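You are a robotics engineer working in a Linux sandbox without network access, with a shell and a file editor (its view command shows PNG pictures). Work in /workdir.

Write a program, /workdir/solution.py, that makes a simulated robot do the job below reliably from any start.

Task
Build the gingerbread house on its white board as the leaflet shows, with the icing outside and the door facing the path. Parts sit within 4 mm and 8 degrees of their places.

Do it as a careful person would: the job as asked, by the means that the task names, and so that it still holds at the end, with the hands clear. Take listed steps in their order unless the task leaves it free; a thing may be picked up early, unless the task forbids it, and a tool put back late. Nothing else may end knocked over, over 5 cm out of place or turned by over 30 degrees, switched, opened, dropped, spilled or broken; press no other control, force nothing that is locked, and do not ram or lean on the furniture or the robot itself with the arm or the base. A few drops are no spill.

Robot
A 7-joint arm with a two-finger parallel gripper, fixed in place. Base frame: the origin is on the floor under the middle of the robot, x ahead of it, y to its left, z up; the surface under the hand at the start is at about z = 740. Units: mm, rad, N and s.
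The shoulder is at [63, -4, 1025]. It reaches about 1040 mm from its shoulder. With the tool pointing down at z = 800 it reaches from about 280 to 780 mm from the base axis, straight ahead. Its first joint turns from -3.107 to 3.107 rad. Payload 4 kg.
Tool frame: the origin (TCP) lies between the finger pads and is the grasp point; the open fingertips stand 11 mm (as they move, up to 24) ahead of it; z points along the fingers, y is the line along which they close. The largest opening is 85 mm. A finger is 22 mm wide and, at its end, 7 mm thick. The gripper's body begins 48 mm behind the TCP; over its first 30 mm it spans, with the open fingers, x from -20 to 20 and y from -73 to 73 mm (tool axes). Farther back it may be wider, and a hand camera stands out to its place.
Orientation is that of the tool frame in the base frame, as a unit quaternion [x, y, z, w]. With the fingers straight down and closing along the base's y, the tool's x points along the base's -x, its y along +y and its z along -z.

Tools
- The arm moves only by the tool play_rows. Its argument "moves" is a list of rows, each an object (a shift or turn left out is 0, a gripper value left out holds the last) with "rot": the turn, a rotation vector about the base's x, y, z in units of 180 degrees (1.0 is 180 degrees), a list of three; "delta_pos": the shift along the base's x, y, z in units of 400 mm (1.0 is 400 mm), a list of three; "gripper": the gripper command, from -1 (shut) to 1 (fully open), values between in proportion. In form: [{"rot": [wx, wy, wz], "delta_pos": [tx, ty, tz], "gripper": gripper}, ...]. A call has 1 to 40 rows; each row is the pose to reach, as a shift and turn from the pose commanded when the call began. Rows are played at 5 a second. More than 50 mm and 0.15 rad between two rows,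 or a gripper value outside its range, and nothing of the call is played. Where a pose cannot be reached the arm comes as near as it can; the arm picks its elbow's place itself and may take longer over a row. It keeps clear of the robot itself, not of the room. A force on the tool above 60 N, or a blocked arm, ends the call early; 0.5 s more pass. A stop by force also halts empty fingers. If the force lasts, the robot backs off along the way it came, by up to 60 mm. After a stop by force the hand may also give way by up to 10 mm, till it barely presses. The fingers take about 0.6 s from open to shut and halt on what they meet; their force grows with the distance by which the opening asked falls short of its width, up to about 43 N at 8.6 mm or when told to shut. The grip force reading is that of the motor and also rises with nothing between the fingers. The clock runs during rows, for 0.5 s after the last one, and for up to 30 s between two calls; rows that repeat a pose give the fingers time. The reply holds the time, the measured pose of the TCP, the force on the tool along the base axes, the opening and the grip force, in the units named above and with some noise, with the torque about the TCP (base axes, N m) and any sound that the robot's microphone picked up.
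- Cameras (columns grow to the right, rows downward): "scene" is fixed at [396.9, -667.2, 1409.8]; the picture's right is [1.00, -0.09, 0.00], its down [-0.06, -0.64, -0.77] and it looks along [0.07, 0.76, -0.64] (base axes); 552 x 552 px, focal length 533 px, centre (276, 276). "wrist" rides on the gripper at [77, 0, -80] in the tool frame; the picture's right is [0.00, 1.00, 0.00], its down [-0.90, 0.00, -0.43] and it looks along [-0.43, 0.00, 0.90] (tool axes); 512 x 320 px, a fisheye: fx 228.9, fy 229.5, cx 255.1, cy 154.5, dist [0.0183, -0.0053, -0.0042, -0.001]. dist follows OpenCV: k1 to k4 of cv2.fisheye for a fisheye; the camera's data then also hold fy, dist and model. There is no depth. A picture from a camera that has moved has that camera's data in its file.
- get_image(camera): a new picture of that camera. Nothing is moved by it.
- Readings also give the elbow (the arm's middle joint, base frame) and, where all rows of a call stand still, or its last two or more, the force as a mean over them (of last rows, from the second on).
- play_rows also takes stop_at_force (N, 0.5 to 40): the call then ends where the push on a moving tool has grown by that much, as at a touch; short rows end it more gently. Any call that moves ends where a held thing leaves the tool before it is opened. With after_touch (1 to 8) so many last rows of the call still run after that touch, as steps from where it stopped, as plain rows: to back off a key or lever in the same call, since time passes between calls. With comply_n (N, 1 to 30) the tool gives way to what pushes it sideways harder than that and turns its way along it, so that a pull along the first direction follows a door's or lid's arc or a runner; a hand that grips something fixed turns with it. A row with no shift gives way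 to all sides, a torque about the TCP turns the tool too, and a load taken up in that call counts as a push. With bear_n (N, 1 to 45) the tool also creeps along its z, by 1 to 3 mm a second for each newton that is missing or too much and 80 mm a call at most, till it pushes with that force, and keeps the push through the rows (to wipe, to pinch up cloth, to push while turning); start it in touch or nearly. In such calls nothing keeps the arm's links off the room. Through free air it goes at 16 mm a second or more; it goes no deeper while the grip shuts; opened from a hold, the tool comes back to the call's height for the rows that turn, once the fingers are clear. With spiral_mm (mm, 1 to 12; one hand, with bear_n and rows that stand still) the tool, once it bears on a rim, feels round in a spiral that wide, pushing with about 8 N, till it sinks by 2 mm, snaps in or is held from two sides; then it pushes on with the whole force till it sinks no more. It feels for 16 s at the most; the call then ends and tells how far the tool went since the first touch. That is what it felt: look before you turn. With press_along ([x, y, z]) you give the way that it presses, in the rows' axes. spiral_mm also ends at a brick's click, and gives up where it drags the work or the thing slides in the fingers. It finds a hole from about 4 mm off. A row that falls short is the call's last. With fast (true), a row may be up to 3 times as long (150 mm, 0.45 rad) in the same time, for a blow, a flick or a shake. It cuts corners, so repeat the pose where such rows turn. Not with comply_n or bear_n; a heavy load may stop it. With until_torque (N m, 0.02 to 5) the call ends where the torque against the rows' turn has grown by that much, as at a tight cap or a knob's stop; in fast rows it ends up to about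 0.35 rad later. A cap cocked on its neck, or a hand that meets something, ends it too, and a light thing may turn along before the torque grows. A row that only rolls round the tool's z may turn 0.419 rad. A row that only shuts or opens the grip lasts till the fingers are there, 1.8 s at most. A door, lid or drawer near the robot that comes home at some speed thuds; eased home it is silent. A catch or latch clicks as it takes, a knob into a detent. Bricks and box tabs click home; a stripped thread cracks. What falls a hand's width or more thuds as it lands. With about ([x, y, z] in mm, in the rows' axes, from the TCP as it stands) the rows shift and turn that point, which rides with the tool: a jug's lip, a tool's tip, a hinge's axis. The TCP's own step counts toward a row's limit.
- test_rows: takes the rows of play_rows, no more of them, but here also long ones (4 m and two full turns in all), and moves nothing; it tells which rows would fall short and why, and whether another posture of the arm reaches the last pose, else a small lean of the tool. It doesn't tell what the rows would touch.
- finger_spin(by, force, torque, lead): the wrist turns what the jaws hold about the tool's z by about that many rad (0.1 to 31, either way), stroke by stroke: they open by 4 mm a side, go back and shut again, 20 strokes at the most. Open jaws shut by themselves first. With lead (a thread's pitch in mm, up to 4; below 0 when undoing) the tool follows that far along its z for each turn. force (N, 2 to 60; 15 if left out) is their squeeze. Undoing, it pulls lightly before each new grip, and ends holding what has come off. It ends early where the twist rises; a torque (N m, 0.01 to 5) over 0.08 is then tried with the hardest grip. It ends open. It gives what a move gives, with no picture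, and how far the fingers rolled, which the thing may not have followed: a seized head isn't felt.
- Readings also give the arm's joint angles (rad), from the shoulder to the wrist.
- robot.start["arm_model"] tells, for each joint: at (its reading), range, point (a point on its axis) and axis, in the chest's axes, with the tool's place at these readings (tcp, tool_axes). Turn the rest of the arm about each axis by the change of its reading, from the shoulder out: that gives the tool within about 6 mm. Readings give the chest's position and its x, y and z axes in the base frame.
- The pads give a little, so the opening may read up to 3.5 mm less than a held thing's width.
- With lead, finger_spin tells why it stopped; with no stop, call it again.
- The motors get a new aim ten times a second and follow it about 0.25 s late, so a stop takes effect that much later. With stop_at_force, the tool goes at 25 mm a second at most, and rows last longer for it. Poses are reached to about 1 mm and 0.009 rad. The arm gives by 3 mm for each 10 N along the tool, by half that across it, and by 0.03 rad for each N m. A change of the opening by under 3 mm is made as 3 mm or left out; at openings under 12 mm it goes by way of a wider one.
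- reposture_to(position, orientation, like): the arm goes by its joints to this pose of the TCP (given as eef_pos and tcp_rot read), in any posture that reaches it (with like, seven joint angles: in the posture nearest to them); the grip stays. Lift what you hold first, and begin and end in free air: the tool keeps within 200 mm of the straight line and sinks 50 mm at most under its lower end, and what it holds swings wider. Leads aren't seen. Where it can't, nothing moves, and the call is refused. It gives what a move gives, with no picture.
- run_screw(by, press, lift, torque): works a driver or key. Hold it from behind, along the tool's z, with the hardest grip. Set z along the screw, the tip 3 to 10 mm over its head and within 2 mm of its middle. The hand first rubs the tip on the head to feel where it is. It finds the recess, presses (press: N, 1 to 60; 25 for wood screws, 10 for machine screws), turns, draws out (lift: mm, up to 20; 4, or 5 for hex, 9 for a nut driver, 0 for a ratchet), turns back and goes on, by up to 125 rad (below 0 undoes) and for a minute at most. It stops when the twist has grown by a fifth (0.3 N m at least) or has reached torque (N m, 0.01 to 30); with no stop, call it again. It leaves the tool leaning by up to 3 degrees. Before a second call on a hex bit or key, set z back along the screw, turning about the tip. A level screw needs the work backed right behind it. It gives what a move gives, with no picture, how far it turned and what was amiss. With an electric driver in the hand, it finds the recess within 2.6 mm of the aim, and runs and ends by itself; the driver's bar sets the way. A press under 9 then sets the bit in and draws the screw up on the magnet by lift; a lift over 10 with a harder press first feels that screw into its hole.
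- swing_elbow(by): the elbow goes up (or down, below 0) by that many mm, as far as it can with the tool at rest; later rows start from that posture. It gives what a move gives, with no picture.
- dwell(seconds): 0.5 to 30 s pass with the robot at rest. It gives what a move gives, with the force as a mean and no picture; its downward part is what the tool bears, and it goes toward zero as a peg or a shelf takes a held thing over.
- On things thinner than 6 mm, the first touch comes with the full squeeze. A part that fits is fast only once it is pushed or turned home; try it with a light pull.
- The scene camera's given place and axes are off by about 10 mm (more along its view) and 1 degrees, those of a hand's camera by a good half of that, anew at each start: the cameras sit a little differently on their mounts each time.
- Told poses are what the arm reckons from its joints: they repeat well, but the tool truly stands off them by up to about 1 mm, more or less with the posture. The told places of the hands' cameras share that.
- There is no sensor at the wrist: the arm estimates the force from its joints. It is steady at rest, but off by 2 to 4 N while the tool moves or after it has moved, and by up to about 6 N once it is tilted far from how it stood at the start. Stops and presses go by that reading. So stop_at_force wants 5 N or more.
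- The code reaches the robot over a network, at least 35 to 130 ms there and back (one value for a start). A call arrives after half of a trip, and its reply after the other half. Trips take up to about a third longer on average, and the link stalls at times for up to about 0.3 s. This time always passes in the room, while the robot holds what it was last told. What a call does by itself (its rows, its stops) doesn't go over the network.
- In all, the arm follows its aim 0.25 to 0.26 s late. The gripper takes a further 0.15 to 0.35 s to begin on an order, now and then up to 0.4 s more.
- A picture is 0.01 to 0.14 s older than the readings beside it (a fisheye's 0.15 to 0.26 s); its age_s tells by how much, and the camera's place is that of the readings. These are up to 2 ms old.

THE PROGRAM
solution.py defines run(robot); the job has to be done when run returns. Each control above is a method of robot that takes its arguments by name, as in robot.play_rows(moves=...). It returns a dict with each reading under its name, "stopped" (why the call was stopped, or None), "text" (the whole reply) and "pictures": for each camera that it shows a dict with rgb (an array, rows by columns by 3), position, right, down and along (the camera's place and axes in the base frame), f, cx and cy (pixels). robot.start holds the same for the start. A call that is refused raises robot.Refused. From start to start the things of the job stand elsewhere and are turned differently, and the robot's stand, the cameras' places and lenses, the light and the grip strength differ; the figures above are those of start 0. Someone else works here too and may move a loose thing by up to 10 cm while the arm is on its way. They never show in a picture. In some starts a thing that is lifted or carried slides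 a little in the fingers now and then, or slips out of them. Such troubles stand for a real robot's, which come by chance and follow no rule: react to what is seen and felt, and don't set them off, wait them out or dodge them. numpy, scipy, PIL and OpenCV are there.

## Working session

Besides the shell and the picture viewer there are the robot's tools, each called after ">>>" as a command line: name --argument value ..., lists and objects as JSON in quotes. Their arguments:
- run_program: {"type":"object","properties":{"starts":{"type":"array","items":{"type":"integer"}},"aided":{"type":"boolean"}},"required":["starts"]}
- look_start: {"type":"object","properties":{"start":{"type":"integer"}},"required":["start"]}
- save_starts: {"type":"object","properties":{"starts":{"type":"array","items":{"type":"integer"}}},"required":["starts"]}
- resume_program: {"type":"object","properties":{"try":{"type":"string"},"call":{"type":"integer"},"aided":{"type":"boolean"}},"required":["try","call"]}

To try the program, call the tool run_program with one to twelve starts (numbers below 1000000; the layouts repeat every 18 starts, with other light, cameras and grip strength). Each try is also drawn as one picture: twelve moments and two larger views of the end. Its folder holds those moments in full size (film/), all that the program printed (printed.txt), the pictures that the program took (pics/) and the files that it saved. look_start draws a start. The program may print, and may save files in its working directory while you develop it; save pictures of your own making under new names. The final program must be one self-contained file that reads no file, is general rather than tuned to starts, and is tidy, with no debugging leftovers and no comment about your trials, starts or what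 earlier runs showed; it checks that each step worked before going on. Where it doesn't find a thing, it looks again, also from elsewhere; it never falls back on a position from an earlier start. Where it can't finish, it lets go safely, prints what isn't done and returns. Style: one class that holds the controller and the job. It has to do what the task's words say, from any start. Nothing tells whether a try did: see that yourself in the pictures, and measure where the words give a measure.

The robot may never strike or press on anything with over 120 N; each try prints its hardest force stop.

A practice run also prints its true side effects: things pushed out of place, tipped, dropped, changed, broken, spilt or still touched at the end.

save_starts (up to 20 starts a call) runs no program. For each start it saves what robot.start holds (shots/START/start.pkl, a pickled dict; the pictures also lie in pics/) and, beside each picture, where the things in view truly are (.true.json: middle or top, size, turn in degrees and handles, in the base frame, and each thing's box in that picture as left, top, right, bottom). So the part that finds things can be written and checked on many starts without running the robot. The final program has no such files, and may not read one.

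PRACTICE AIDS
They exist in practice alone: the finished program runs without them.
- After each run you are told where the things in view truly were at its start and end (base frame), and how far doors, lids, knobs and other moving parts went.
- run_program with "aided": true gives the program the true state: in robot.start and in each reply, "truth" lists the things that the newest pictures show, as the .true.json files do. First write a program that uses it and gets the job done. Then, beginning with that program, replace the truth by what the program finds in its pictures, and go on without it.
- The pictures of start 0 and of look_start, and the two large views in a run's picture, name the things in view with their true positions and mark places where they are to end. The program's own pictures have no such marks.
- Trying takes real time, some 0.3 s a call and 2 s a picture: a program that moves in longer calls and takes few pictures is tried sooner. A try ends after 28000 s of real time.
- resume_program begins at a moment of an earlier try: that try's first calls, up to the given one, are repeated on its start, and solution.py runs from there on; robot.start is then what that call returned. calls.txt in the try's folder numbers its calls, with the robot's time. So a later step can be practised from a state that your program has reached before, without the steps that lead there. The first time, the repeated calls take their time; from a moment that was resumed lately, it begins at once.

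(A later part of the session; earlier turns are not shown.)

```bash
cd /workdir && cat hook.py && cat dev.py && python ev.py 25 4 | tail -40 | cut -c1-170; cat ev.py
```

```text
b.survey()
for step in STEPS:
    if step[0] in b.cfg['steps']:
        try: b.carry_out(*step)
        except RuntimeError as r:
            print('Stopped:',r); b.let_go()
print('Not done:',[n for n in b.undone() if n in b.cfg['steps']])
import ginger,pickle,traceback,sys,time,copy,os,json,glob
import numpy as np
from ginger import *
from truth import NAMES,tpose
np.set_printoptions(suppress=True,precision=2,linewidth=200)
def p6(T): return np.r_[T[:3,3],Rotation.from_matrix(T[:3,:3]).as_euler('xyz',degrees=True)]
class Counted:
    def __init__(s,robot): s._r=robot; s.n=0; s.start=robot.start; s.Refused=robot.Refused
    def __getattr__(s,k):
        f=getattr(s._r,k)
        def g(**kw):
            s.n+=1; o=f(**kw)
            for line in o.get('text','').split('\n'):
                if any(w in line.lower() for w in('sound','heard','thud','click','crack','left','slip')) : print('   TEXT',s.n,line[:200])
            return o
        return g
class Dev(HouseBuilder):
    def __init__(s,robot):
        s.cfg=json.load(open('/workdir/sabotage.json')) if os.path.exists('/workdir/sabotage.json') else {}; s.hit=set(); s.rng=np.random.default_rng()
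        s.log=[];s.truth=None;s.t0=time.time();s.last={}
        super().__init__(Counted(robot))
    def state(s):
        return [(None if t.parent is None else getattr(t.parent,'number',-1),t.local) for t in s.things],{k:(e.local,e.white) for k,e in s.eyes.items()},s.bias.copy(),s.pinch.local,s.opening,[(t.seat,t.anchor) for t in s.things],{k:(getattr(h,'number',None),l) for k,(h,l) in s.origins.items()}
    def look(s,camera='wrist'):
        o=s.robot.get_image(camera=camera); d=o['pictures'][camera]
        f=sys._getframe(1); h=s.held()
        while f.f_code.co_name=='check': f=f.f_back
        pic=s.develop(camera,d)
        d=dict(d); d['rgb']=np.asarray(d['rgb'],np.uint8)
        s.log.append(dict(tag=f.f_code.co_name,call=s.robot.n,camera=camera,data=d,truth=o.get('truth'),reply={k:v for k,v in s.reply.items() if k not in('pictures','truth')},state=s.state(),lifted=getattr(h,'lifted',False)))
        if camera=='wrist' or f.f_code.co_name!='side_view': print(f"#{len(s.log)-1} c{s.robot.n} t={s.reply['clock']:.0f} {f.f_code.co_name} {camera} real={time.time()-s.t0:.0f} q={np.array(s.reply['joint angles']).round(1)}")
        for t in camera=='wrist' and o.get('truth') or []:
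            n=NAMES.get(t['name'])
            if n is None: continue
            c=[x for x in s.things if x.name==n and s.where(x) is not None]
            if not c or n=='leaflet': continue
            x=min(c,key=lambda x:np.linalg.norm(placed(s.where(x),x.shape.centre)-t['centre']))
            e=placed(s.where(x),x.shape.centre)-t['centre']
            if x is h or np.linalg.norm(e)>4 and np.linalg.norm(e-s.last.get(x.number,0))>2: print('     TRUTH',n,t['centre'],t['yaw'],t['tilt'],'mine-true',e.round(1))
            s.last[x.number]=e
        return pic
    def put(s,part,holder,seat,aside=0):
        cfg=s.cfg
        if holder is s.board and part.name in cfg.get('kinds',[]) and part.number not in s.hit:
            s.hit.add(part.number)
            a=s.rng.uniform(0,6.28); r=s.rng.uniform(0,cfg.get('side',0)); h=s.rng.uniform(50,75)
            s.say('SABOTAGE',part,r,h)
            s.move(pose(z=h)@s.hand.local,20)
            if r>.1: s.move(pose(r*np.cos(a),r*np.sin(a))@s.hand.local,20)
            o=s.opening; s.set_opening(min(part.grasp.gap+8,85)); s.move(pose(z=15)@s.hand.local,20); s.set_opening(o)
            s.check(None)
            if part.parent is not s.hand: return False
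        return super().put(part,holder,seat,aside)
    def say(s,*w):
        o=[]
        for x in w:
            if isinstance(x,SimpleNamespace): o.append(x.name)
            elif isinstance(x,np.ndarray) and x.shape==(4,4): o.append(str(p6(x)))
            elif isinstance(x,np.ndarray) and x.shape==(6,): o.append(str(np.r_[x[:3],np.degrees(x[3:])]))
            elif isinstance(x,float): o.append(f'{x:.2f}')
            elif isinstance(x,list): o.append(str(np.array(x)))
            else: o.append(str(x).replace('\n',' | '))
        print('  ',*o)
def run(robot):
    out=sys.stdout; sys.stdout=open('dev.txt','w',buffering=1)
    b=Dev(robot)
    if robot.start['clock']>1:
        r,i=json.load(open('/workdir/resume.json'))
        e=pickle.load(open(f'/workdir/runs/{r}/log.pkl','rb'))[i]
        th,eyes,b.bias,b.pinch.local,b.opening,more,orig=e['state']; b.origins={k:(None if h is None else b.things[h],l) for k,(h,l) in orig.items()}; b.robot.n=e['call']
        for t,(p,l),(t.seat,t.anchor) in zip(b.things,th,more): t.parent=None if p is None else b.hand if p==-1 else b.things[p]; t.local=l
        for k,(l,w) in eyes.items(): b.eyes[k].local=l; b.eyes[k].white=w
        for t in b.parts: t.lifted=True
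    try:
        if os.path.exists('/workdir/hook.py'): exec(open('/workdir/hook.py').read(),dict(globals(),b=b,robot=b.robot))
        else: b.build()
    except Exception: traceback.print_exc(file=sys.stdout); b.look()
    b.look('scene')
    pickle.dump(b.log,open('log.pkl','wb'))
    sys.stdout.flush(); sys.stdout=out
    print(*[l for l in open('dev.txt').read().split('\n') if l[:1] not in '# '][-3:])
#142 c286 t=385 put         short touch [-1.1 -0.6 0.3] [-0.04 0.4 8.7 0.12 -0.1 0.06]
#144 c290 t=390 sink        sunk wall [ 0.53 0.32 8.05 -0.2 -0.18 0.09] [-1.1 -0.6 0.3]
                            relax [-0.2 -0.8 4.8] [-0.13 -0.2 2.31 -0.13 -0.3 0.17]
#146 c297 t=401 release     carry wall 2.89 
#157 c318 t=427 put         track board 0.47 0.53 [-0.07 0.45 0.38 -0.01 -0.04 -0.06]
#161 c326 t=436 put         track board 0.47 0.49 [-0.51 0.66 1.07 -0.01 -0.02 -0.02]
#165 c334 t=445 put         track board 0.47 0.48 [-0.21 0.18 0.36 0.01 -0.02 -0.1 ]
#169 c342 t=453 put         track board 0.46 0.49 [ 0.34 -0.04 -0.01 0.02 -0.06 -0.14]
#177 c359 t=475 release     carry wall 2.89 
#188 c380 t=502 put         track board 0.47 0.46 [ 0.03 -0.08 -0.02 0.03 -0. -0.13]
#192 c388 t=510 put         track board 0.45 0.50 [ 0.13 -0.03 -0.21 0.04 0. -0.09]
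#196 c396 t=519 put         track board 0.46 0.50 [-0.1 -0.04 0.38 0. 0.02 -0.1 ]
#200 c404 t=528 put         track board 0.47 0.51 [ 0.06 0.33 0.16 -0.05 -0.01 0.03]
#208 c421 t=550 release     carry wall 2.89 
#215 c435 t=568 approach    choose wall [0.64] True [-0.28 -0.93 -3.85 0.27 -0.56 1.06]
#219 c442 t=576 put         track board 0.49 0.51 [-0.11 0.45 -0.21 0.07 0.01 -0.04]
#221 c446 t=580 approach    track board 0.55 0.56 [ 0.03 0.22 -0.36 -0.01 0.01 0.06]
#225 c453 t=587 put         track board 0.49 0.50 [ 0.23 0.15 0.35 0.02 -0.02 -0.1 ]
#229 c461 t=596 put         track board 0.48 0.52 [-0.1 -0.77 0.14 0.04 0.01 -0.11]
#233 c469 t=605 put         track board 0.48 0.53 [-0.13 0.14 0.33 -0. -0.04 -0.08]
#239 c480 t=619 put         relax [-1.4 -1.5 3.6] [ 0.24 0.17 2.17 0.17 -0.28 0.21]
#241 c487 t=628 release     carry wall 2.89 
#252 c508 t=655 put         track board 0.47 0.52 [-0.27 -0.35 0.1 0.03 -0.03 -0.11]
#256 c516 t=663 put         track board 0.59 0.51 [ 0. 0.06 0.32 0.01 -0.08 0.02]
#258 c522 t=672 release     track board 0.61 0.63 [-0.36 0.22 0.04 0. -0.11 -0.02]
                            carry wall 28.84 
#264 c535 t=695 take        SABOTAGE wall 9.60 71.61
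                            TEXT 539 heard: thud
#266 c542 t=703 put         dropped wall
#267 c545 t=709 recover     track rack 0.56 0.60 [ 0.79 -0.53 -0.24 -0.06 -0.01 -0.03]
                            present wall 0.36 0.37 [ 0.45 -0.49 0. 1.91 0.1 0.17]
#269 c548 t=713 recover     track board 0.53 0.59 [ 0.57 -0.68 -0.69 0.2 0.07 0.06]
                            present wall 0.06 0.60 [-0.06 0.11 0.04 -0.36 -0.02 0.04]
#272 c554 t=730 rummage     tumbled wall [563.78 351.97 764.99 -0.05 -0.22 -81.92] [1.76 1.76]
                            carry wall 2.21 
#287 c580 t=800 put         track board 0.52 0.64 [-0.05 0.4 0.83 0.11 0.19 -0.31]
                            short touch [ 0.5 -0.2 0.5] [ 0.51 -0.14 7.12 0.07 0.11 0.07]
#289 c584 t=804 sink        track board 0.49 0.59 [ 0.04 -0.47 -0.86 0.03 -0.12 0.25]
                            sunk wall [ 0.04 -0.03 5.66 0.06 -0.1 0.11] [ 0.5 -0.2 0.5]
#291 c590 t=814 release    Not done: []
import sys,re,glob
run=int(sys.argv[1])
for s in sys.argv[2:]:
    f=glob.glob(f'runs/{run:03d}_start{s}/dev.txt')[0]
    print('=====',f); cur=''; shown=True
    for l in open(f):
        l=l.rstrip()
        if l.startswith('#'):
            cur=' '.join(l.split()[:4]); shown=False
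            continue
        w=l.split()
        if not w: continue
        keep=w[0] in('SABOTAGE','tumbled','relax','search','carry','shift','straighten','dropped','TEXT','no','Stopped:','Not','The','Traceback','File') or (w[0]=='choose' and 'True' in l) or not l.startswith(' ')
        if w[0]=='short': keep=True; l=re.sub(r'stopped in row (\d+): the force on the tool changed by as much.*got','touch',l)
        if w[0]=='track':
            m=re.search(r'track (\w+) ([\d.]+) ([\d.]+)',l); keep=float(m[2])<0.62 and float(m[2])>0 or 0<float(m[3])<0.44
        if w[0]=='present':
            m=re.search(r'([\d.]+) ([\d.]+) \[',l); keep=float(m[1])+float(m[2])<1.3
        if w[0]=='side': keep=float(w[1])<0.7; l=l.split('[')[0]
        if w[0]=='sunk':
            v=[float(x) for x in re.search(r'\[(.*?)\]',l)[1].split()]; keep=v[2]>2.5
        if w[0]=='carry': l=l.split('[')[0]
        if w[0]=='search' and int(cur[1:].split()[0])<7: keep=False
        if keep:
            print(('' if shown else cur).ljust(26),re.sub(r'\s+',' ',l)[:150]); shown=True
```

```bash
cd /workdir && grep -n "" runs/025_start4/dev.txt | sed -n 1,140p | cut -c1-200
```

```text
1:#0 c2 t=3 find wrist real=3 q=[ 0.5 -0.1 -0.1  1.8  0.2  1.2  2.2]
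2:   search board 0.98 0.73 [ 544.52   44.44  764.73    0.14   -0.16 -100.02]
3:   search leaflet 0.56 0.70 [775.16 150.13 746.36  -0.    -0.03 -89.9 ]
4:#1 c4 t=7 calibrate wrist real=9 q=[ 0.6  0.2 -0.1  2.   0.4  0.9  1.7]
5:     TRUTH board [548.0, 51.0, 750.0] -100.0 0 mine-true [-3.5 -6.6  0.1]
6:   calibrate wrist [0.99 0.97] [0.82 7.13 4.91 0.76 0.72 0.28] [550.7   50.08 760.     0.     0.   -99.82]
7:#2 c7 t=18 calibrate wrist real=17 q=[ 0.3  0.8  0.5  1.1 -0.3  1.6  0.1]
8:   calibrate wrist [0.99 0.99 0.99] [-0.59  4.5   3.77  0.61  1.19 -0.21] [550.05  52.72 760.     0.     0.   -99.13]
9:#3 c9 t=27 calibrate wrist real=24 q=[ 0.4  0.4  1.1  2.1 -0.8  1.  -1.3]
10:   calibrate wrist [0.99 0.96 0.99 0.98] [5.93 4.52 4.05 0.47 0.03 1.11] [ 549.74   50.08  760.      0.     -0.   -100.88]
11:#4 c11 t=32 survey wrist real=27 q=[-0.6  0.7  1.   0.9 -0.8  1.8 -1.1]
12:   search roof 0.93 0.90 [ 441.99 -320.11  754.72    0.26    0.23   -1.43]
13:   search roof 0.88 0.87 [ 599.83 -237.55  755.53   -0.75   -0.38  -91.53]
14:   search tray 0.83 0.80 [ 557.77 -236.91  757.34   -0.     -0.12  -91.98]
15:   search chimney 0.89 0.94 [ 767.52 -114.28  739.71    0.      0.    -81.61]
16:#5 c13 t=40 survey wrist real=37 q=[ 0.4  0.8  0.8  0.8 -0.7  1.8 -1.2]
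17:     TRUTH stick [684.0, -177.0, 781.0] -91.0 0 mine-true [ 0.8 -4.2  1.2]
18:     TRUTH stick [682.0, -297.0, 781.0] -91.0 0 mine-true [-1.4 -4.1  1.4]
19:   search rack 0.86 0.69 [572.59 365.17 754.08   0.05  -0.04 -82.2 ]
20:   survey [4.82 2.53 3.77 0.25 0.21 0.9 ]
21:   carry window gable 28.52 [  4.1   -0.   101.28 180.    20.    -0.  ] [620.07  37.43 759.73  -0.26   0.03  79.41]
22:#6 c16 t=50 approach wrist real=50 q=[ 0.5  1.2  0.6  0.4 -0.9  1.6 -1.7]
23:   choose tree [0.26  nan 0.24] False [ 0.29  0.34 -0.23 -0.69  0.08  0.07]
24:   track rack 0.72 0.81 [-0.35 -1.22 -0.62  0.03 -0.04  0.16]
25:   choose window gable [0.52 0.53 0.08 0.13 0.58 0.53 0.54] False [ 0.95  0.17  4.25  0.16  0.68 -0.19]
26:#7 c19 t=55 reach wrist real=53 q=[ 0.5  1.2  0.6  0.6 -0.9  1.5 -1.6]
27:   choose wall [0.35 0.57 0.31 0.23 0.31] True [-1.4  -0.25 -3.53  1.12  0.44  0.11]
28:   choose tree [0.24 0.4  0.21] False [-2.09  0.13 -4.85 -0.31 -0.45  0.02]
29:   track rack 0.69 0.83 [ 0.66  0.21  0.18  0.2  -0.18 -0.03]
30:   gripped window gable 6.80 23.20 [ 0.31 -0.12  0.82 -0.38  0.23  0.03]
31:#8 c21 t=58 grip wrist real=58 q=[ 0.5  1.2  0.6  0.5 -0.9  1.5 -1.6]
32:     TRUTH window gable [689.0, 382.0, 807.0] -82.0 0 mine-true [ 0.7  0.1 -0.9]
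33:     TRUTH wall [511.0, 356.0, 783.0] -82.0 0 mine-true [-0.3  1.1 -5.6]
34:#9 c23 t=60 take wrist real=61 q=[ 0.5  1.2  0.6  0.5 -0.9  1.5 -1.7]
35:     TRUTH window gable [688.0, 382.0, 835.0] -82.0 0 mine-true [ 1.3  0.  -0.8]
36:   side 0.47 [  7.46   4.71 -10.53   0.44  -0.61   0.11]
37:   side 0.85 [ 8.83  5.97  5.01  0.76 -0.8   0.16]
38:   choose window gable [0.85] False [-0.11 -0.1  -0.06 -0.03 -0.    0.05]
39:   SABOTAGE window gable 24.40 50.15
40:#11 c30 t=69 put wrist real=73 q=[ 0.4  1.3  0.6  0.  -1.   1.8 -1.9]
41:     TRUTH window gable [702.0, 362.0, 816.0] -82.0 0 mine-true [ 0.5 -0.1 82.8]
42:   dropped window gable
43:   no route [ 702.67  357.87  948.64 -179.71   19.73  -81.72] [ 652.89  242.89  962.66 -180.     15.   -105.  ]
44:   no route [ 702.67  357.87  948.64 -179.71   19.73  -81.72] [ 523.09  184.45 1012.66 -180.     15.   -105.  ]
45:#12 c32 t=71 find wrist real=75 q=[ 0.4  1.3  0.6  0.  -1.   1.8 -1.9]
46:     TRUTH window gable [702.0, 362.0, 816.0] -82.0 0 mine-true [-12.2  20.   -9.8]
47:   search rack 0.64 0.71 [571.64 364.67 755.13   0.07   0.07 -81.66]
48:   choose window gable [0.38 0.4  0.09 0.21 0.38 0.37 0.33] False [-1.4   0.31 -1.52 -0.17  0.69  0.17]
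49:   choose wall [0.74] False [-0.74 -0.52  0.25  1.63 -0.26 -0.2 ]
50:   track rack 0.65 0.71 [-0.15  0.15  0.06 -0.23  0.27  0.02]
51:   side 0.69 [ 8.96  4.67  5.06  0.7  -0.8   0.22]
52:   choose window gable [0.31 0.33 0.19 0.27 0.31 0.32 0.27] False [-0.11  0.37 -3.03 -0.15  2.61  0.03]
53:   choose door gable [0.52 0.51 0.33 0.33 0.51 0.5  0.5 ] False [ 0.17  0.15 -0.07  0.23 -0.05  0.1 ]
54:   choose wall [0.45 0.5  0.51 0.5  0.5 ] False [ 1.52  0.09  4.04 -1.33 -1.01  0.09]
55:   choose wall [0.47 0.46 0.46 0.46 0.44] False [ 0.1  -0.28  0.14 -0.11 -0.18  0.08]
56:   choose tree [0.44 0.44 0.45] False [-0.34  0.31 -0.49 -1.08  1.37  0.1 ]
57:   choose tree [0.58 0.58 0.57] False [-0.46  0.07 -1.03 -0.24 -0.18  0.11]
58:   present window gable 0.45 0.36 [-0.12  0.31  0.   -0.14 -0.01  0.17]
59:   no route [ 702.69  357.83  948.81 -179.64   19.74  -81.73] [ 518.32  -64.32  962.66 -180.     15.   -135.  ]
60:   no route [ 702.69  357.83  948.81 -179.64   19.74  -81.73] [ 418.06  -81.39 1012.66 -180.     15.   -135.  ]
61:#14 c34 t=71 find wrist real=83 q=[ 0.4  1.3  0.6  0.  -1.   1.8 -1.9]
62:     TRUTH window gable [702.0, 362.0, 816.0] -82.0 0 mine-true [ -82.2 -324.5   -5.7]
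63:   search board 0.20 0.22 [629.31 317.54 759.63  -0.01  -0.03  88.79]
64:   track board 0.00 0.00 [ 0.    0.    0.3  -0.26  0.03 -0.  ]
65:   no route [ 702.69  357.83  948.81 -179.64   19.74  -81.73] [ 425.83 -104.17 1082.66 -180.     15.   -135.  ]
66:#15 c35 t=71 find wrist real=86 q=[ 0.4  1.3  0.6  0.  -1.   1.8 -1.9]
67:   search board 0.22 0.25 [708.62 344.85 758.42  -0.02  -0.   100.22]
68:   track board 0.00 0.00 [ 0.    0.    0.3  -0.26  0.03 -0.  ]
69:   no route [ 702.69  357.83  948.81 -179.64   19.74  -81.73] [ 362.08 -293.75 1082.66 -180.     15.   -165.  ]
70:#16 c36 t=71 find wrist real=89 q=[ 0.4  1.3  0.6  0.  -1.   1.8 -1.9]
71:   search board 0.00 0.35 [504.    50.   760.     0.     0.   137.89]
72:   track board 0.00 0.00 [ 0.    0.    0.3  -0.26  0.03 -0.  ]
73:   no route [ 702.69  357.83  948.81 -179.64   19.74  -81.73] [ 496.25  142.08 1082.66 -180.     15.   -105.  ]
74:#17 c37 t=71 find wrist real=91 q=[ 0.4  1.3  0.6  0.  -1.   1.8 -1.9]
75:   search board 0.25 0.41 [631.85 667.09 760.89   0.02   0.01 -31.89]
76:   track board 0.00 0.00 [ 0.    0.    0.3  -0.26  0.03 -0.  ]
77:#18 c38 t=71 views scene real=94 q=[ 0.4  1.3  0.6  0.  -1.   1.8 -1.9]
78:   search board 0.70 0.58 [ 547.74   47.61  763.7     0.02    0.06 -100.49]
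79:   no route [ 702.69  357.83  948.81 -179.64   19.74  -81.73] [ 415.82  -84.31 1012.66 -180.     15.   -135.  ]
80:#19 c39 t=71 find wrist real=98 q=[ 0.4  1.3  0.6  0.  -1.   1.8 -1.9]
81:   search board 0.19 0.20 [647.33 326.73 761.24  -0.     0.   -64.18]
82:   track board 0.00 0.00 [ 0.    0.    0.3  -0.26  0.03 -0.  ]
83:   no route [ 702.69  357.83  948.81 -179.64   19.74  -81.73] [ 464.1   -36.03  932.66 -180.     15.   -135.  ]
84:#20 c40 t=71 find wrist real=101 q=[ 0.4  1.3  0.6  0.  -1.   1.8 -1.9]
85:   search board 0.22 0.21 [525.31 328.52 758.56  -0.01   0.01 -61.95]
86:   track board 0.00 0.00 [ 0.    0.    0.3  -0.26  0.03 -0.  ]
87:Stopped: the board is nowhere to be seen
88:   carry wall 2.88 [  0.  -0.  62. 180.   0.  -0.] [557.93  -3.24 759.51  -0.03  -0.26 -10.59]
89:#21 c44 t=96 approach wrist real=109 q=[ 1.1  0.8  0.8  1.3 -0.6  1.3 -1.7]
90:   choose wall [0.39 0.42 0.41 0.39 0.27] False [ 2.12  0.69  3.72 -0.68 -0.92 -0.09]
91:   track rack 0.70 0.75 [-0.45  0.17 -0.39 -0.19  0.02 -0.25]
92:#22 c46 t=98 approach wrist real=111 q=[ 1.1  0.9  0.8  1.3 -0.6  1.1 -1.7]
93:   choose wall [0.57 0.65 0.65 0.6  0.52] False [ 2.04 -0.06  4.94 -1.25 -1.04  0.01]
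94:   track rack 0.68 0.72 [ 0.07 -0.09  0.52  0.02 -0.11  0.02]
95:   choose wall [0.57 0.65 0.65 0.6  0.52] False [ 2.04 -0.06  4.94 -1.25 -1.04  0.01]
96:#23 c49 t=102 reach wrist real=114 q=[ 1.   1.   0.7  1.3 -0.7  1.1 -1.6]
97:   track rack 0.66 0.75 [-0.25 -0.2  -0.22  0.07  0.05  0.17]
98:   gripped wall 6.80 23.40 [ 0.1  -1.05 -0.37 -0.15  0.22  0.55]
99:#24 c51 t=105 grip wrist real=118 q=[ 1.   1.   0.7  1.3 -0.7  1.1 -1.6]
100:     TRUTH wall [511.0, 357.0, 783.0] -82.0 1 mine-true [ 0.9  1.5 -5.2]
101:#25 c53 t=106 take wrist real=120 q=[ 1.   0.9  0.8  1.3 -0.6  1.2 -1.7]
102:     TRUTH wall [511.0, 357.0, 810.0] -82.0 1 mine-true [ 0.4  2.4 -4.7]
103:   side 0.78 [ 9.18  4.92  4.78  0.71 -0.82  0.2 ]
104:   choose wall [0.74] True [ 0.49  1.57  2.53  1.52  0.07 -0.02]
105:   SABOTAGE wall 0.32 65.38
106:   TEXT 57 heard: thud
107:#27 c60 t=115 put wrist real=129 q=[ 1.   0.8  0.8  1.2 -0.6  1.3 -1.7]
108:     TRUTH wall [511.0, 357.0, 783.0] -82.0 0 mine-true [60.   8.4 -1.7]
109:   dropped wall
110:#28 c63 t=120 recover wrist real=133 q=[ 0.8  0.5  0.8  1.6 -0.7  1.2 -1.4]
111:   track rack 0.78 0.75 [-0.21  0.34 -0.25 -0.06 -0.08 -0.27]
112:   side 0.82 [ 9.61  4.3   4.65  0.68 -0.85  0.23]
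113:   choose door gable [0.73] False [-0.06  0.23  0.03 -0.01 -0.11 -0.33]
114:   choose wall [0.68] False [-0.01  0.07  0.1  -0.09 -0.05 -0.24]
115:   choose wall [nan] False [-0.48 -0.42  0.03  4.4  -0.04 -0.56]
116:   choose tree [nan] False [ 0.11  0.27 -0.03  0.1   0.02 -0.01]
117:   choose tree [nan] False [ 0.09  0.49  0.02  0.31  0.   -0.06]
118:   present wall 0.75 0.75 [-0.19 -0.12  0.02 -0.17 -0.04 -0.11]
119:   carry wall 2.88 [  0.  -0.  62. 180.   0.  -0.] [557.93  -3.24 759.51  -0.03  -0.26 -10.59]
120:#30 c66 t=124 approach wrist real=137 q=[ 1.   0.8  0.8  1.2 -0.6  1.3 -1.7]
121:   track rack 0.74 0.74 [ 0.54 -0.25 -0.02 -0.09  0.08  0.11]
122:#31 c68 t=126 approach wrist real=139 q=[ 1.   0.9  0.8  1.3 -0.6  1.2 -1.7]
123:   track rack 0.71 0.76 [ 0.06  0.03  0.27  0.06 -0.11  0.03]
124:   choose wall [nan] False [-0.4   0.15  0.04  0.04 -0.05 -0.08]
125:#32 c71 t=130 reach wrist real=142 q=[ 1.   0.9  0.7  1.3 -0.7  1.1 -1.6]
126:   track rack 0.65 0.75 [-0.17 -0.12  0.15  0.09  0.09  0.11]
127:   gripped wall 6.80 24.00 [ 0.5  -0.35  0.52 -0.35 -0.14  0.08]
128:#33 c73 t=132 grip wrist real=146 q=[ 1.   0.9  0.7  1.3 -0.7  1.1 -1.6]
129:     TRUTH wall [511.0, 357.0, 783.0] -82.0 0 mine-true [ 1.   0.1 -1.8]
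130:#34 c75 t=134 take wrist real=148 q=[ 1.   0.9  0.8  1.3 -0.6  1.2 -1.7]
131:     TRUTH wall [511.0, 357.0, 811.0] -82.0 0 mine-true [ 0.2  0.7 -1.4]
132:   side 0.82 [ 9.17  4.74  4.72  0.7  -0.82  0.2 ]
133:   choose wall [0.81] False [ 0.37  0.6   0.37  0.61 -0.25 -0.15]
134:   TEXT 77 heard: thud
135:   TEXT 77 stopped in row 7: the held thing left the tool; the commanded pose is now the measured one
136:   short stopped in row 7: the held thing left the tool; the commanded pose is now the measured one [-0.5  0.9  0.9] [309.76  69.44  -9.48   0.26   0.13 -62.9 ]
137:#36 c78 t=137 approach wrist real=153 q=[ 1.   0.8  0.8  1.2 -0.5  1.4 -1.5]
138:     TRUTH wall [510.0, 356.0, 783.0] -82.0 1 mine-true [61.   9.2 -1.5]
139:   dropped wall
140:#37 c81 t=142 recover wrist real=158 q=[ 0.7  0.7  0.7  1.4 -0.7  1.4 -1.2]
```

```bash
cd /workdir && grep -n "" runs/025_start2/dev.txt | grep -E "#|TRUTH wall|carry|tumbled|present" | sed -n '/#31 /,$p' | cut -c1-170 | grep -B1 -E "TRUTH|carry|tumbled|present" | grep -v "^--" | head -120
```

```text
99:#31 c76 t=155 take wrist real=155 q=[ 1.   0.8  0.3  1.4 -0.3  1.   1.2]
100:     TRUTH wall [439.0, 397.0, 811.0] -77.0 0 mine-true [ 0.9 -0.3 -0.1]
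105:#33 c83 t=163 put wrist real=164 q=[ 1.   0.6  0.3  1.4 -0.2  1.1  1.2]
106:     TRUTH wall [463.0, 382.0, 759.0] -76.0 90 mine-true [34.9 28.2 23.8]
108:#34 c86 t=168 recover wrist real=167 q=[1.3 0.8 0.3 1.  0.1 1.4 1.2]
109:     TRUTH wall [463.0, 382.0, 759.0] -76.0 90 mine-true [-23.3  13.8  23.6]
118:   present wall 0.29 0.42 [-0.37  0.77  0.04 -1.94 -0.05  0.14]
119:#36 c89 t=173 recover wrist real=172 q=[0.9 0.7 0.4 1.2 0.  1.3 1.5]
120:     TRUTH wall [463.0, 382.0, 759.0] -76.0 90 mine-true [35.3 27.4 24.1]
126:   present wall 0.06 0.64 [ 0.07 -0.05 -0.   -0.16 -0.03  0.08]
127:#38 c92 t=177 rummage wrist real=177 q=[1.4 0.7 0.3 1.1 0.  1.4 1.2]
128:     TRUTH wall [463.0, 382.0, 759.0] -76.0 90 mine-true [35.3 27.4 24.1]
129:#39 c95 t=190 rummage wrist real=185 q=[ 0.8  0.8  0.8  1.1 -0.8  1.6 -0.8]
130:     TRUTH wall [463.0, 382.0, 759.0] -76.0 90 mine-true [35.3 27.4 24.1]
159:   tumbled wall [438.44 375.21 759.79  89.33   0.25 103.42] [1.62 1.62]
160:   carry wall 28.06 [ 35.08   0.    68.82 180.   -10.   180.  ] [ 607.56  173.35  761.12   -0.     -0.01 -164.34]
169:#44 c106 t=240 grip wrist real=267 q=[ 0.8  0.8  0.3  1.4 -0.4  0.9  1.5]
170:     TRUTH wall [497.0, 410.0, 783.0] -76.0 0 mine-true [ 1.4  0.5 -0.5]
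171:#45 c108 t=242 take wrist real=270 q=[ 0.8  0.8  0.3  1.4 -0.4  1.   1.5]
172:     TRUTH wall [497.0, 410.0, 810.0] -76.0 0 mine-true [0.9 0.  0. ]
177:#47 c115 t=250 put wrist real=280 q=[ 0.8  0.7  0.3  1.3 -0.4  1.2  1.4]
178:     TRUTH wall [492.0, 397.0, 799.0] -77.0 0 mine-true [-27.8 -15.6 -39.1]
180:#48 c118 t=257 recover wrist real=285 q=[1.3 0.7 0.3 1.1 0.1 1.3 1.5]
181:     TRUTH wall [492.0, 397.0, 799.0] -77.0 0 mine-true [  6.4  13.2 -16.4]
189:   present wall 0.51 0.52 [ 5.22 -0.35  7.47 -0.83  0.75 -0.08]
190:   carry wall 21.76 [ 33.   0.  69. 180.   0. 180.] [ 607.56  173.35  761.12   -0.     -0.01 -164.34]
191:#50 c121 t=261 approach wrist real=290 q=[ 0.9  0.8  0.4  1.2 -0.3  1.2  1.3]
192:     TRUTH wall [492.0, 397.0, 799.0] -77.0 0 mine-true [ 7.8  7.5 -8.6]
203:#53 c128 t=269 grip wrist real=300 q=[ 0.9  0.9  0.3  1.3 -0.3  1.   1.3]
204:     TRUTH wall [500.0, 399.0, 799.0] -76.0 0 mine-true [-0.9  5.8 -9.6]
205:#54 c130 t=271 take wrist real=302 q=[ 0.9  0.8  0.3  1.3 -0.3  1.1  1.3]
206:     TRUTH wall [500.0, 399.0, 827.0] -76.0 0 mine-true [-0.9  6.2 -9.3]
209:#56 c133 t=279 approach wrist real=312 q=[ 0.7  0.7  0.7  1.3 -0.5  1.3  0.3]
210:     TRUTH wall [600.0, 172.0, 914.0] -164.0 1 mine-true [ 3.1  0.2 -1.5]
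214:#58 c136 t=282 approach wrist real=316 q=[ 0.7  0.8  0.7  1.5 -0.6  1.1  0.4]
215:     TRUTH wall [600.0, 171.0, 824.0] -164.0 0 mine-true [ 2.6  1.  -1.1]
219:#60 c140 t=286 put wrist real=321 q=[ 0.7  0.8  0.7  1.5 -0.6  1.1  0.4]
220:     TRUTH wall [605.0, 173.0, 802.0] -164.0 1 mine-true [ 2.8  0.8 -1. ]
226:#62 c146 t=295 release wrist real=331 q=[ 0.7  0.8  0.7  1.4 -0.6  1.1  0.4]
231:   present wall 0.99 0.92 [-0.22 -0.   -0.08  0.02 -0.04 -0.06]
232:   carry wall 100.06 [-7.13 14.45 26.5  90.    0.   60.25] [ 769.75 -326.5   789.    -90.     90.      0.  ]
242:#70 c161 t=326 rummage wrist real=364 q=[1.3 0.7 0.3 1.  0.  1.4 1.3]
243:     TRUTH wall [463.0, 381.0, 759.0] -76.0 90 mine-true [ 144.7 -207.2   28. ]
244:#71 c164 t=339 rummage wrist real=372 q=[ 0.7  0.9  0.8  1.  -0.8  1.7 -0.8]
245:     TRUTH wall [463.0, 381.0, 759.0] -76.0 90 mine-true [ 144.7 -207.2   28. ]
274:   tumbled wall [438.43 375.   759.78  89.23   0.19 103.47] [1.56]
275:   carry wall 100.13 [-7.11 14.46 26.5  90.    0.   60.19] [ 769.75 -326.5   789.    -90.     90.      0.  ]
286:#79 c178 t=388 grip wrist real=472 q=[ 0.2  1.1 -0.   1.7 -1.4  1.1  2.8]
287:     TRUTH wall [462.0, 382.0, 759.0] -76.0 90 mine-true [ 1.9 -1.9  3.3]
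288:#80 c180 t=390 take wrist real=475 q=[ 0.2  1.  -0.   1.7 -1.4  1.1  2.7]
289:     TRUTH wall [462.0, 383.0, 786.0] -76.0 90 mine-true [ 1.7 -1.9  3.4]
292:#82 c184 t=407 approach wrist real=493 q=[-0.2  0.9  1.   0.7 -1.1  1.4 -2.3]
293:     TRUTH wall [770.0, -299.0, 1063.0] 136.0 90 mine-true [-0.3 -0.5  2.2]
296:#84 c187 t=411 approach wrist real=498 q=[-0.1  1.1  0.9  1.1 -1.4  1.  -1.9]
297:     TRUTH wall [770.0, -301.0, 821.0] -79.0 90 mine-true [0.3 0.3 3.1]
300:#86 c191 t=414 put wrist real=502 q=[-0.1  1.1  0.9  1.2 -1.4  1.  -1.9]
301:     TRUTH wall [770.0, -300.0, 800.0] 47.0 90 mine-true [0.  0.3 2.3]
307:#88 c198 t=424 release wrist real=511 q=[-0.1  1.1  0.9  1.1 -1.3  1.1 -2. ]
310:   carry wall 71.99 [-37.1    0.    68.28 180.    20.   180.  ] [635.9   74.19 761.31   0.02   0.07  15.64]
321:#96 c212 t=445 grip wrist real=528 q=[ 0.2  1.7  1.5  0.4 -0.3  1.4 -1.6]
322:     TRUTH wall [770.0, -301.0, 789.0] 180.0 90 mine-true [ 0.4 -1.6 -1.2]
323:#97 c214 t=446 take wrist real=530 q=[ 0.3  1.6  1.5  0.5 -0.3  1.3 -1.6]
324:     TRUTH wall [770.0, -300.0, 817.0] -168.0 90 mine-true [ 1.1 -2.2 -1.6]
327:#99 c217 t=454 approach wrist real=539 q=[ 0.9  0.7  1.4  1.7 -1.   1.1 -2.1]
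328:     TRUTH wall [628.0, 72.0, 945.0] -164.0 1 mine-true [ 2.8  0.4 -2.3]
332:#101 c220 t=458 approach wrist real=544 q=[ 0.8  0.8  1.2  1.9 -1.3  1.  -1.9]
333:     TRUTH wall [628.0, 71.0, 822.0] -164.0 0 mine-true [ 2.4  1.3 -0.5]
337:#103 c224 t=463 put wrist real=551 q=[ 0.8  0.9  1.2  1.9 -1.3  0.9 -1.9]
338:     TRUTH wall [633.0, 73.0, 802.0] -165.0 0 mine-true [ 2.9  0.9 -0.8]
344:#105 c230 t=472 release wrist real=562 q=[ 0.8  0.8  1.2  1.9 -1.3  1.  -1.9]
350:   present wall 0.86 0.94 [ 0.35  0.36 -0.02  0.06  0.04  0.07]
```

```bash
cd /workdir && cat show.py && python show.py no 25:2:70 25:2:71 25:2:96 25:2:105
```

```text
from dbg import *
# show.py run:start:idx ...   (first arg 'no' = without overlay)
a=sys.argv[1:]; over=True
if a[0]=='no': over=False; a=a[1:]
m=blank(0); ims=[]; cache={}
s=2 if len(a)<=4 else 1.25
for x in a:
    r,st,i=map(int,x.split(':'))
    if (r,st) not in cache: cache={(r,st):load(r,st)}
    p=restore(m,cache[r,st][i]); ims.append(draw(m,p,None if over else [],s=s)); cv2.putText(ims[-1],x,(5,25),0,.8,(0,255,255),2)
sheet(ims,2 if len(a)<=4 else 3)
```

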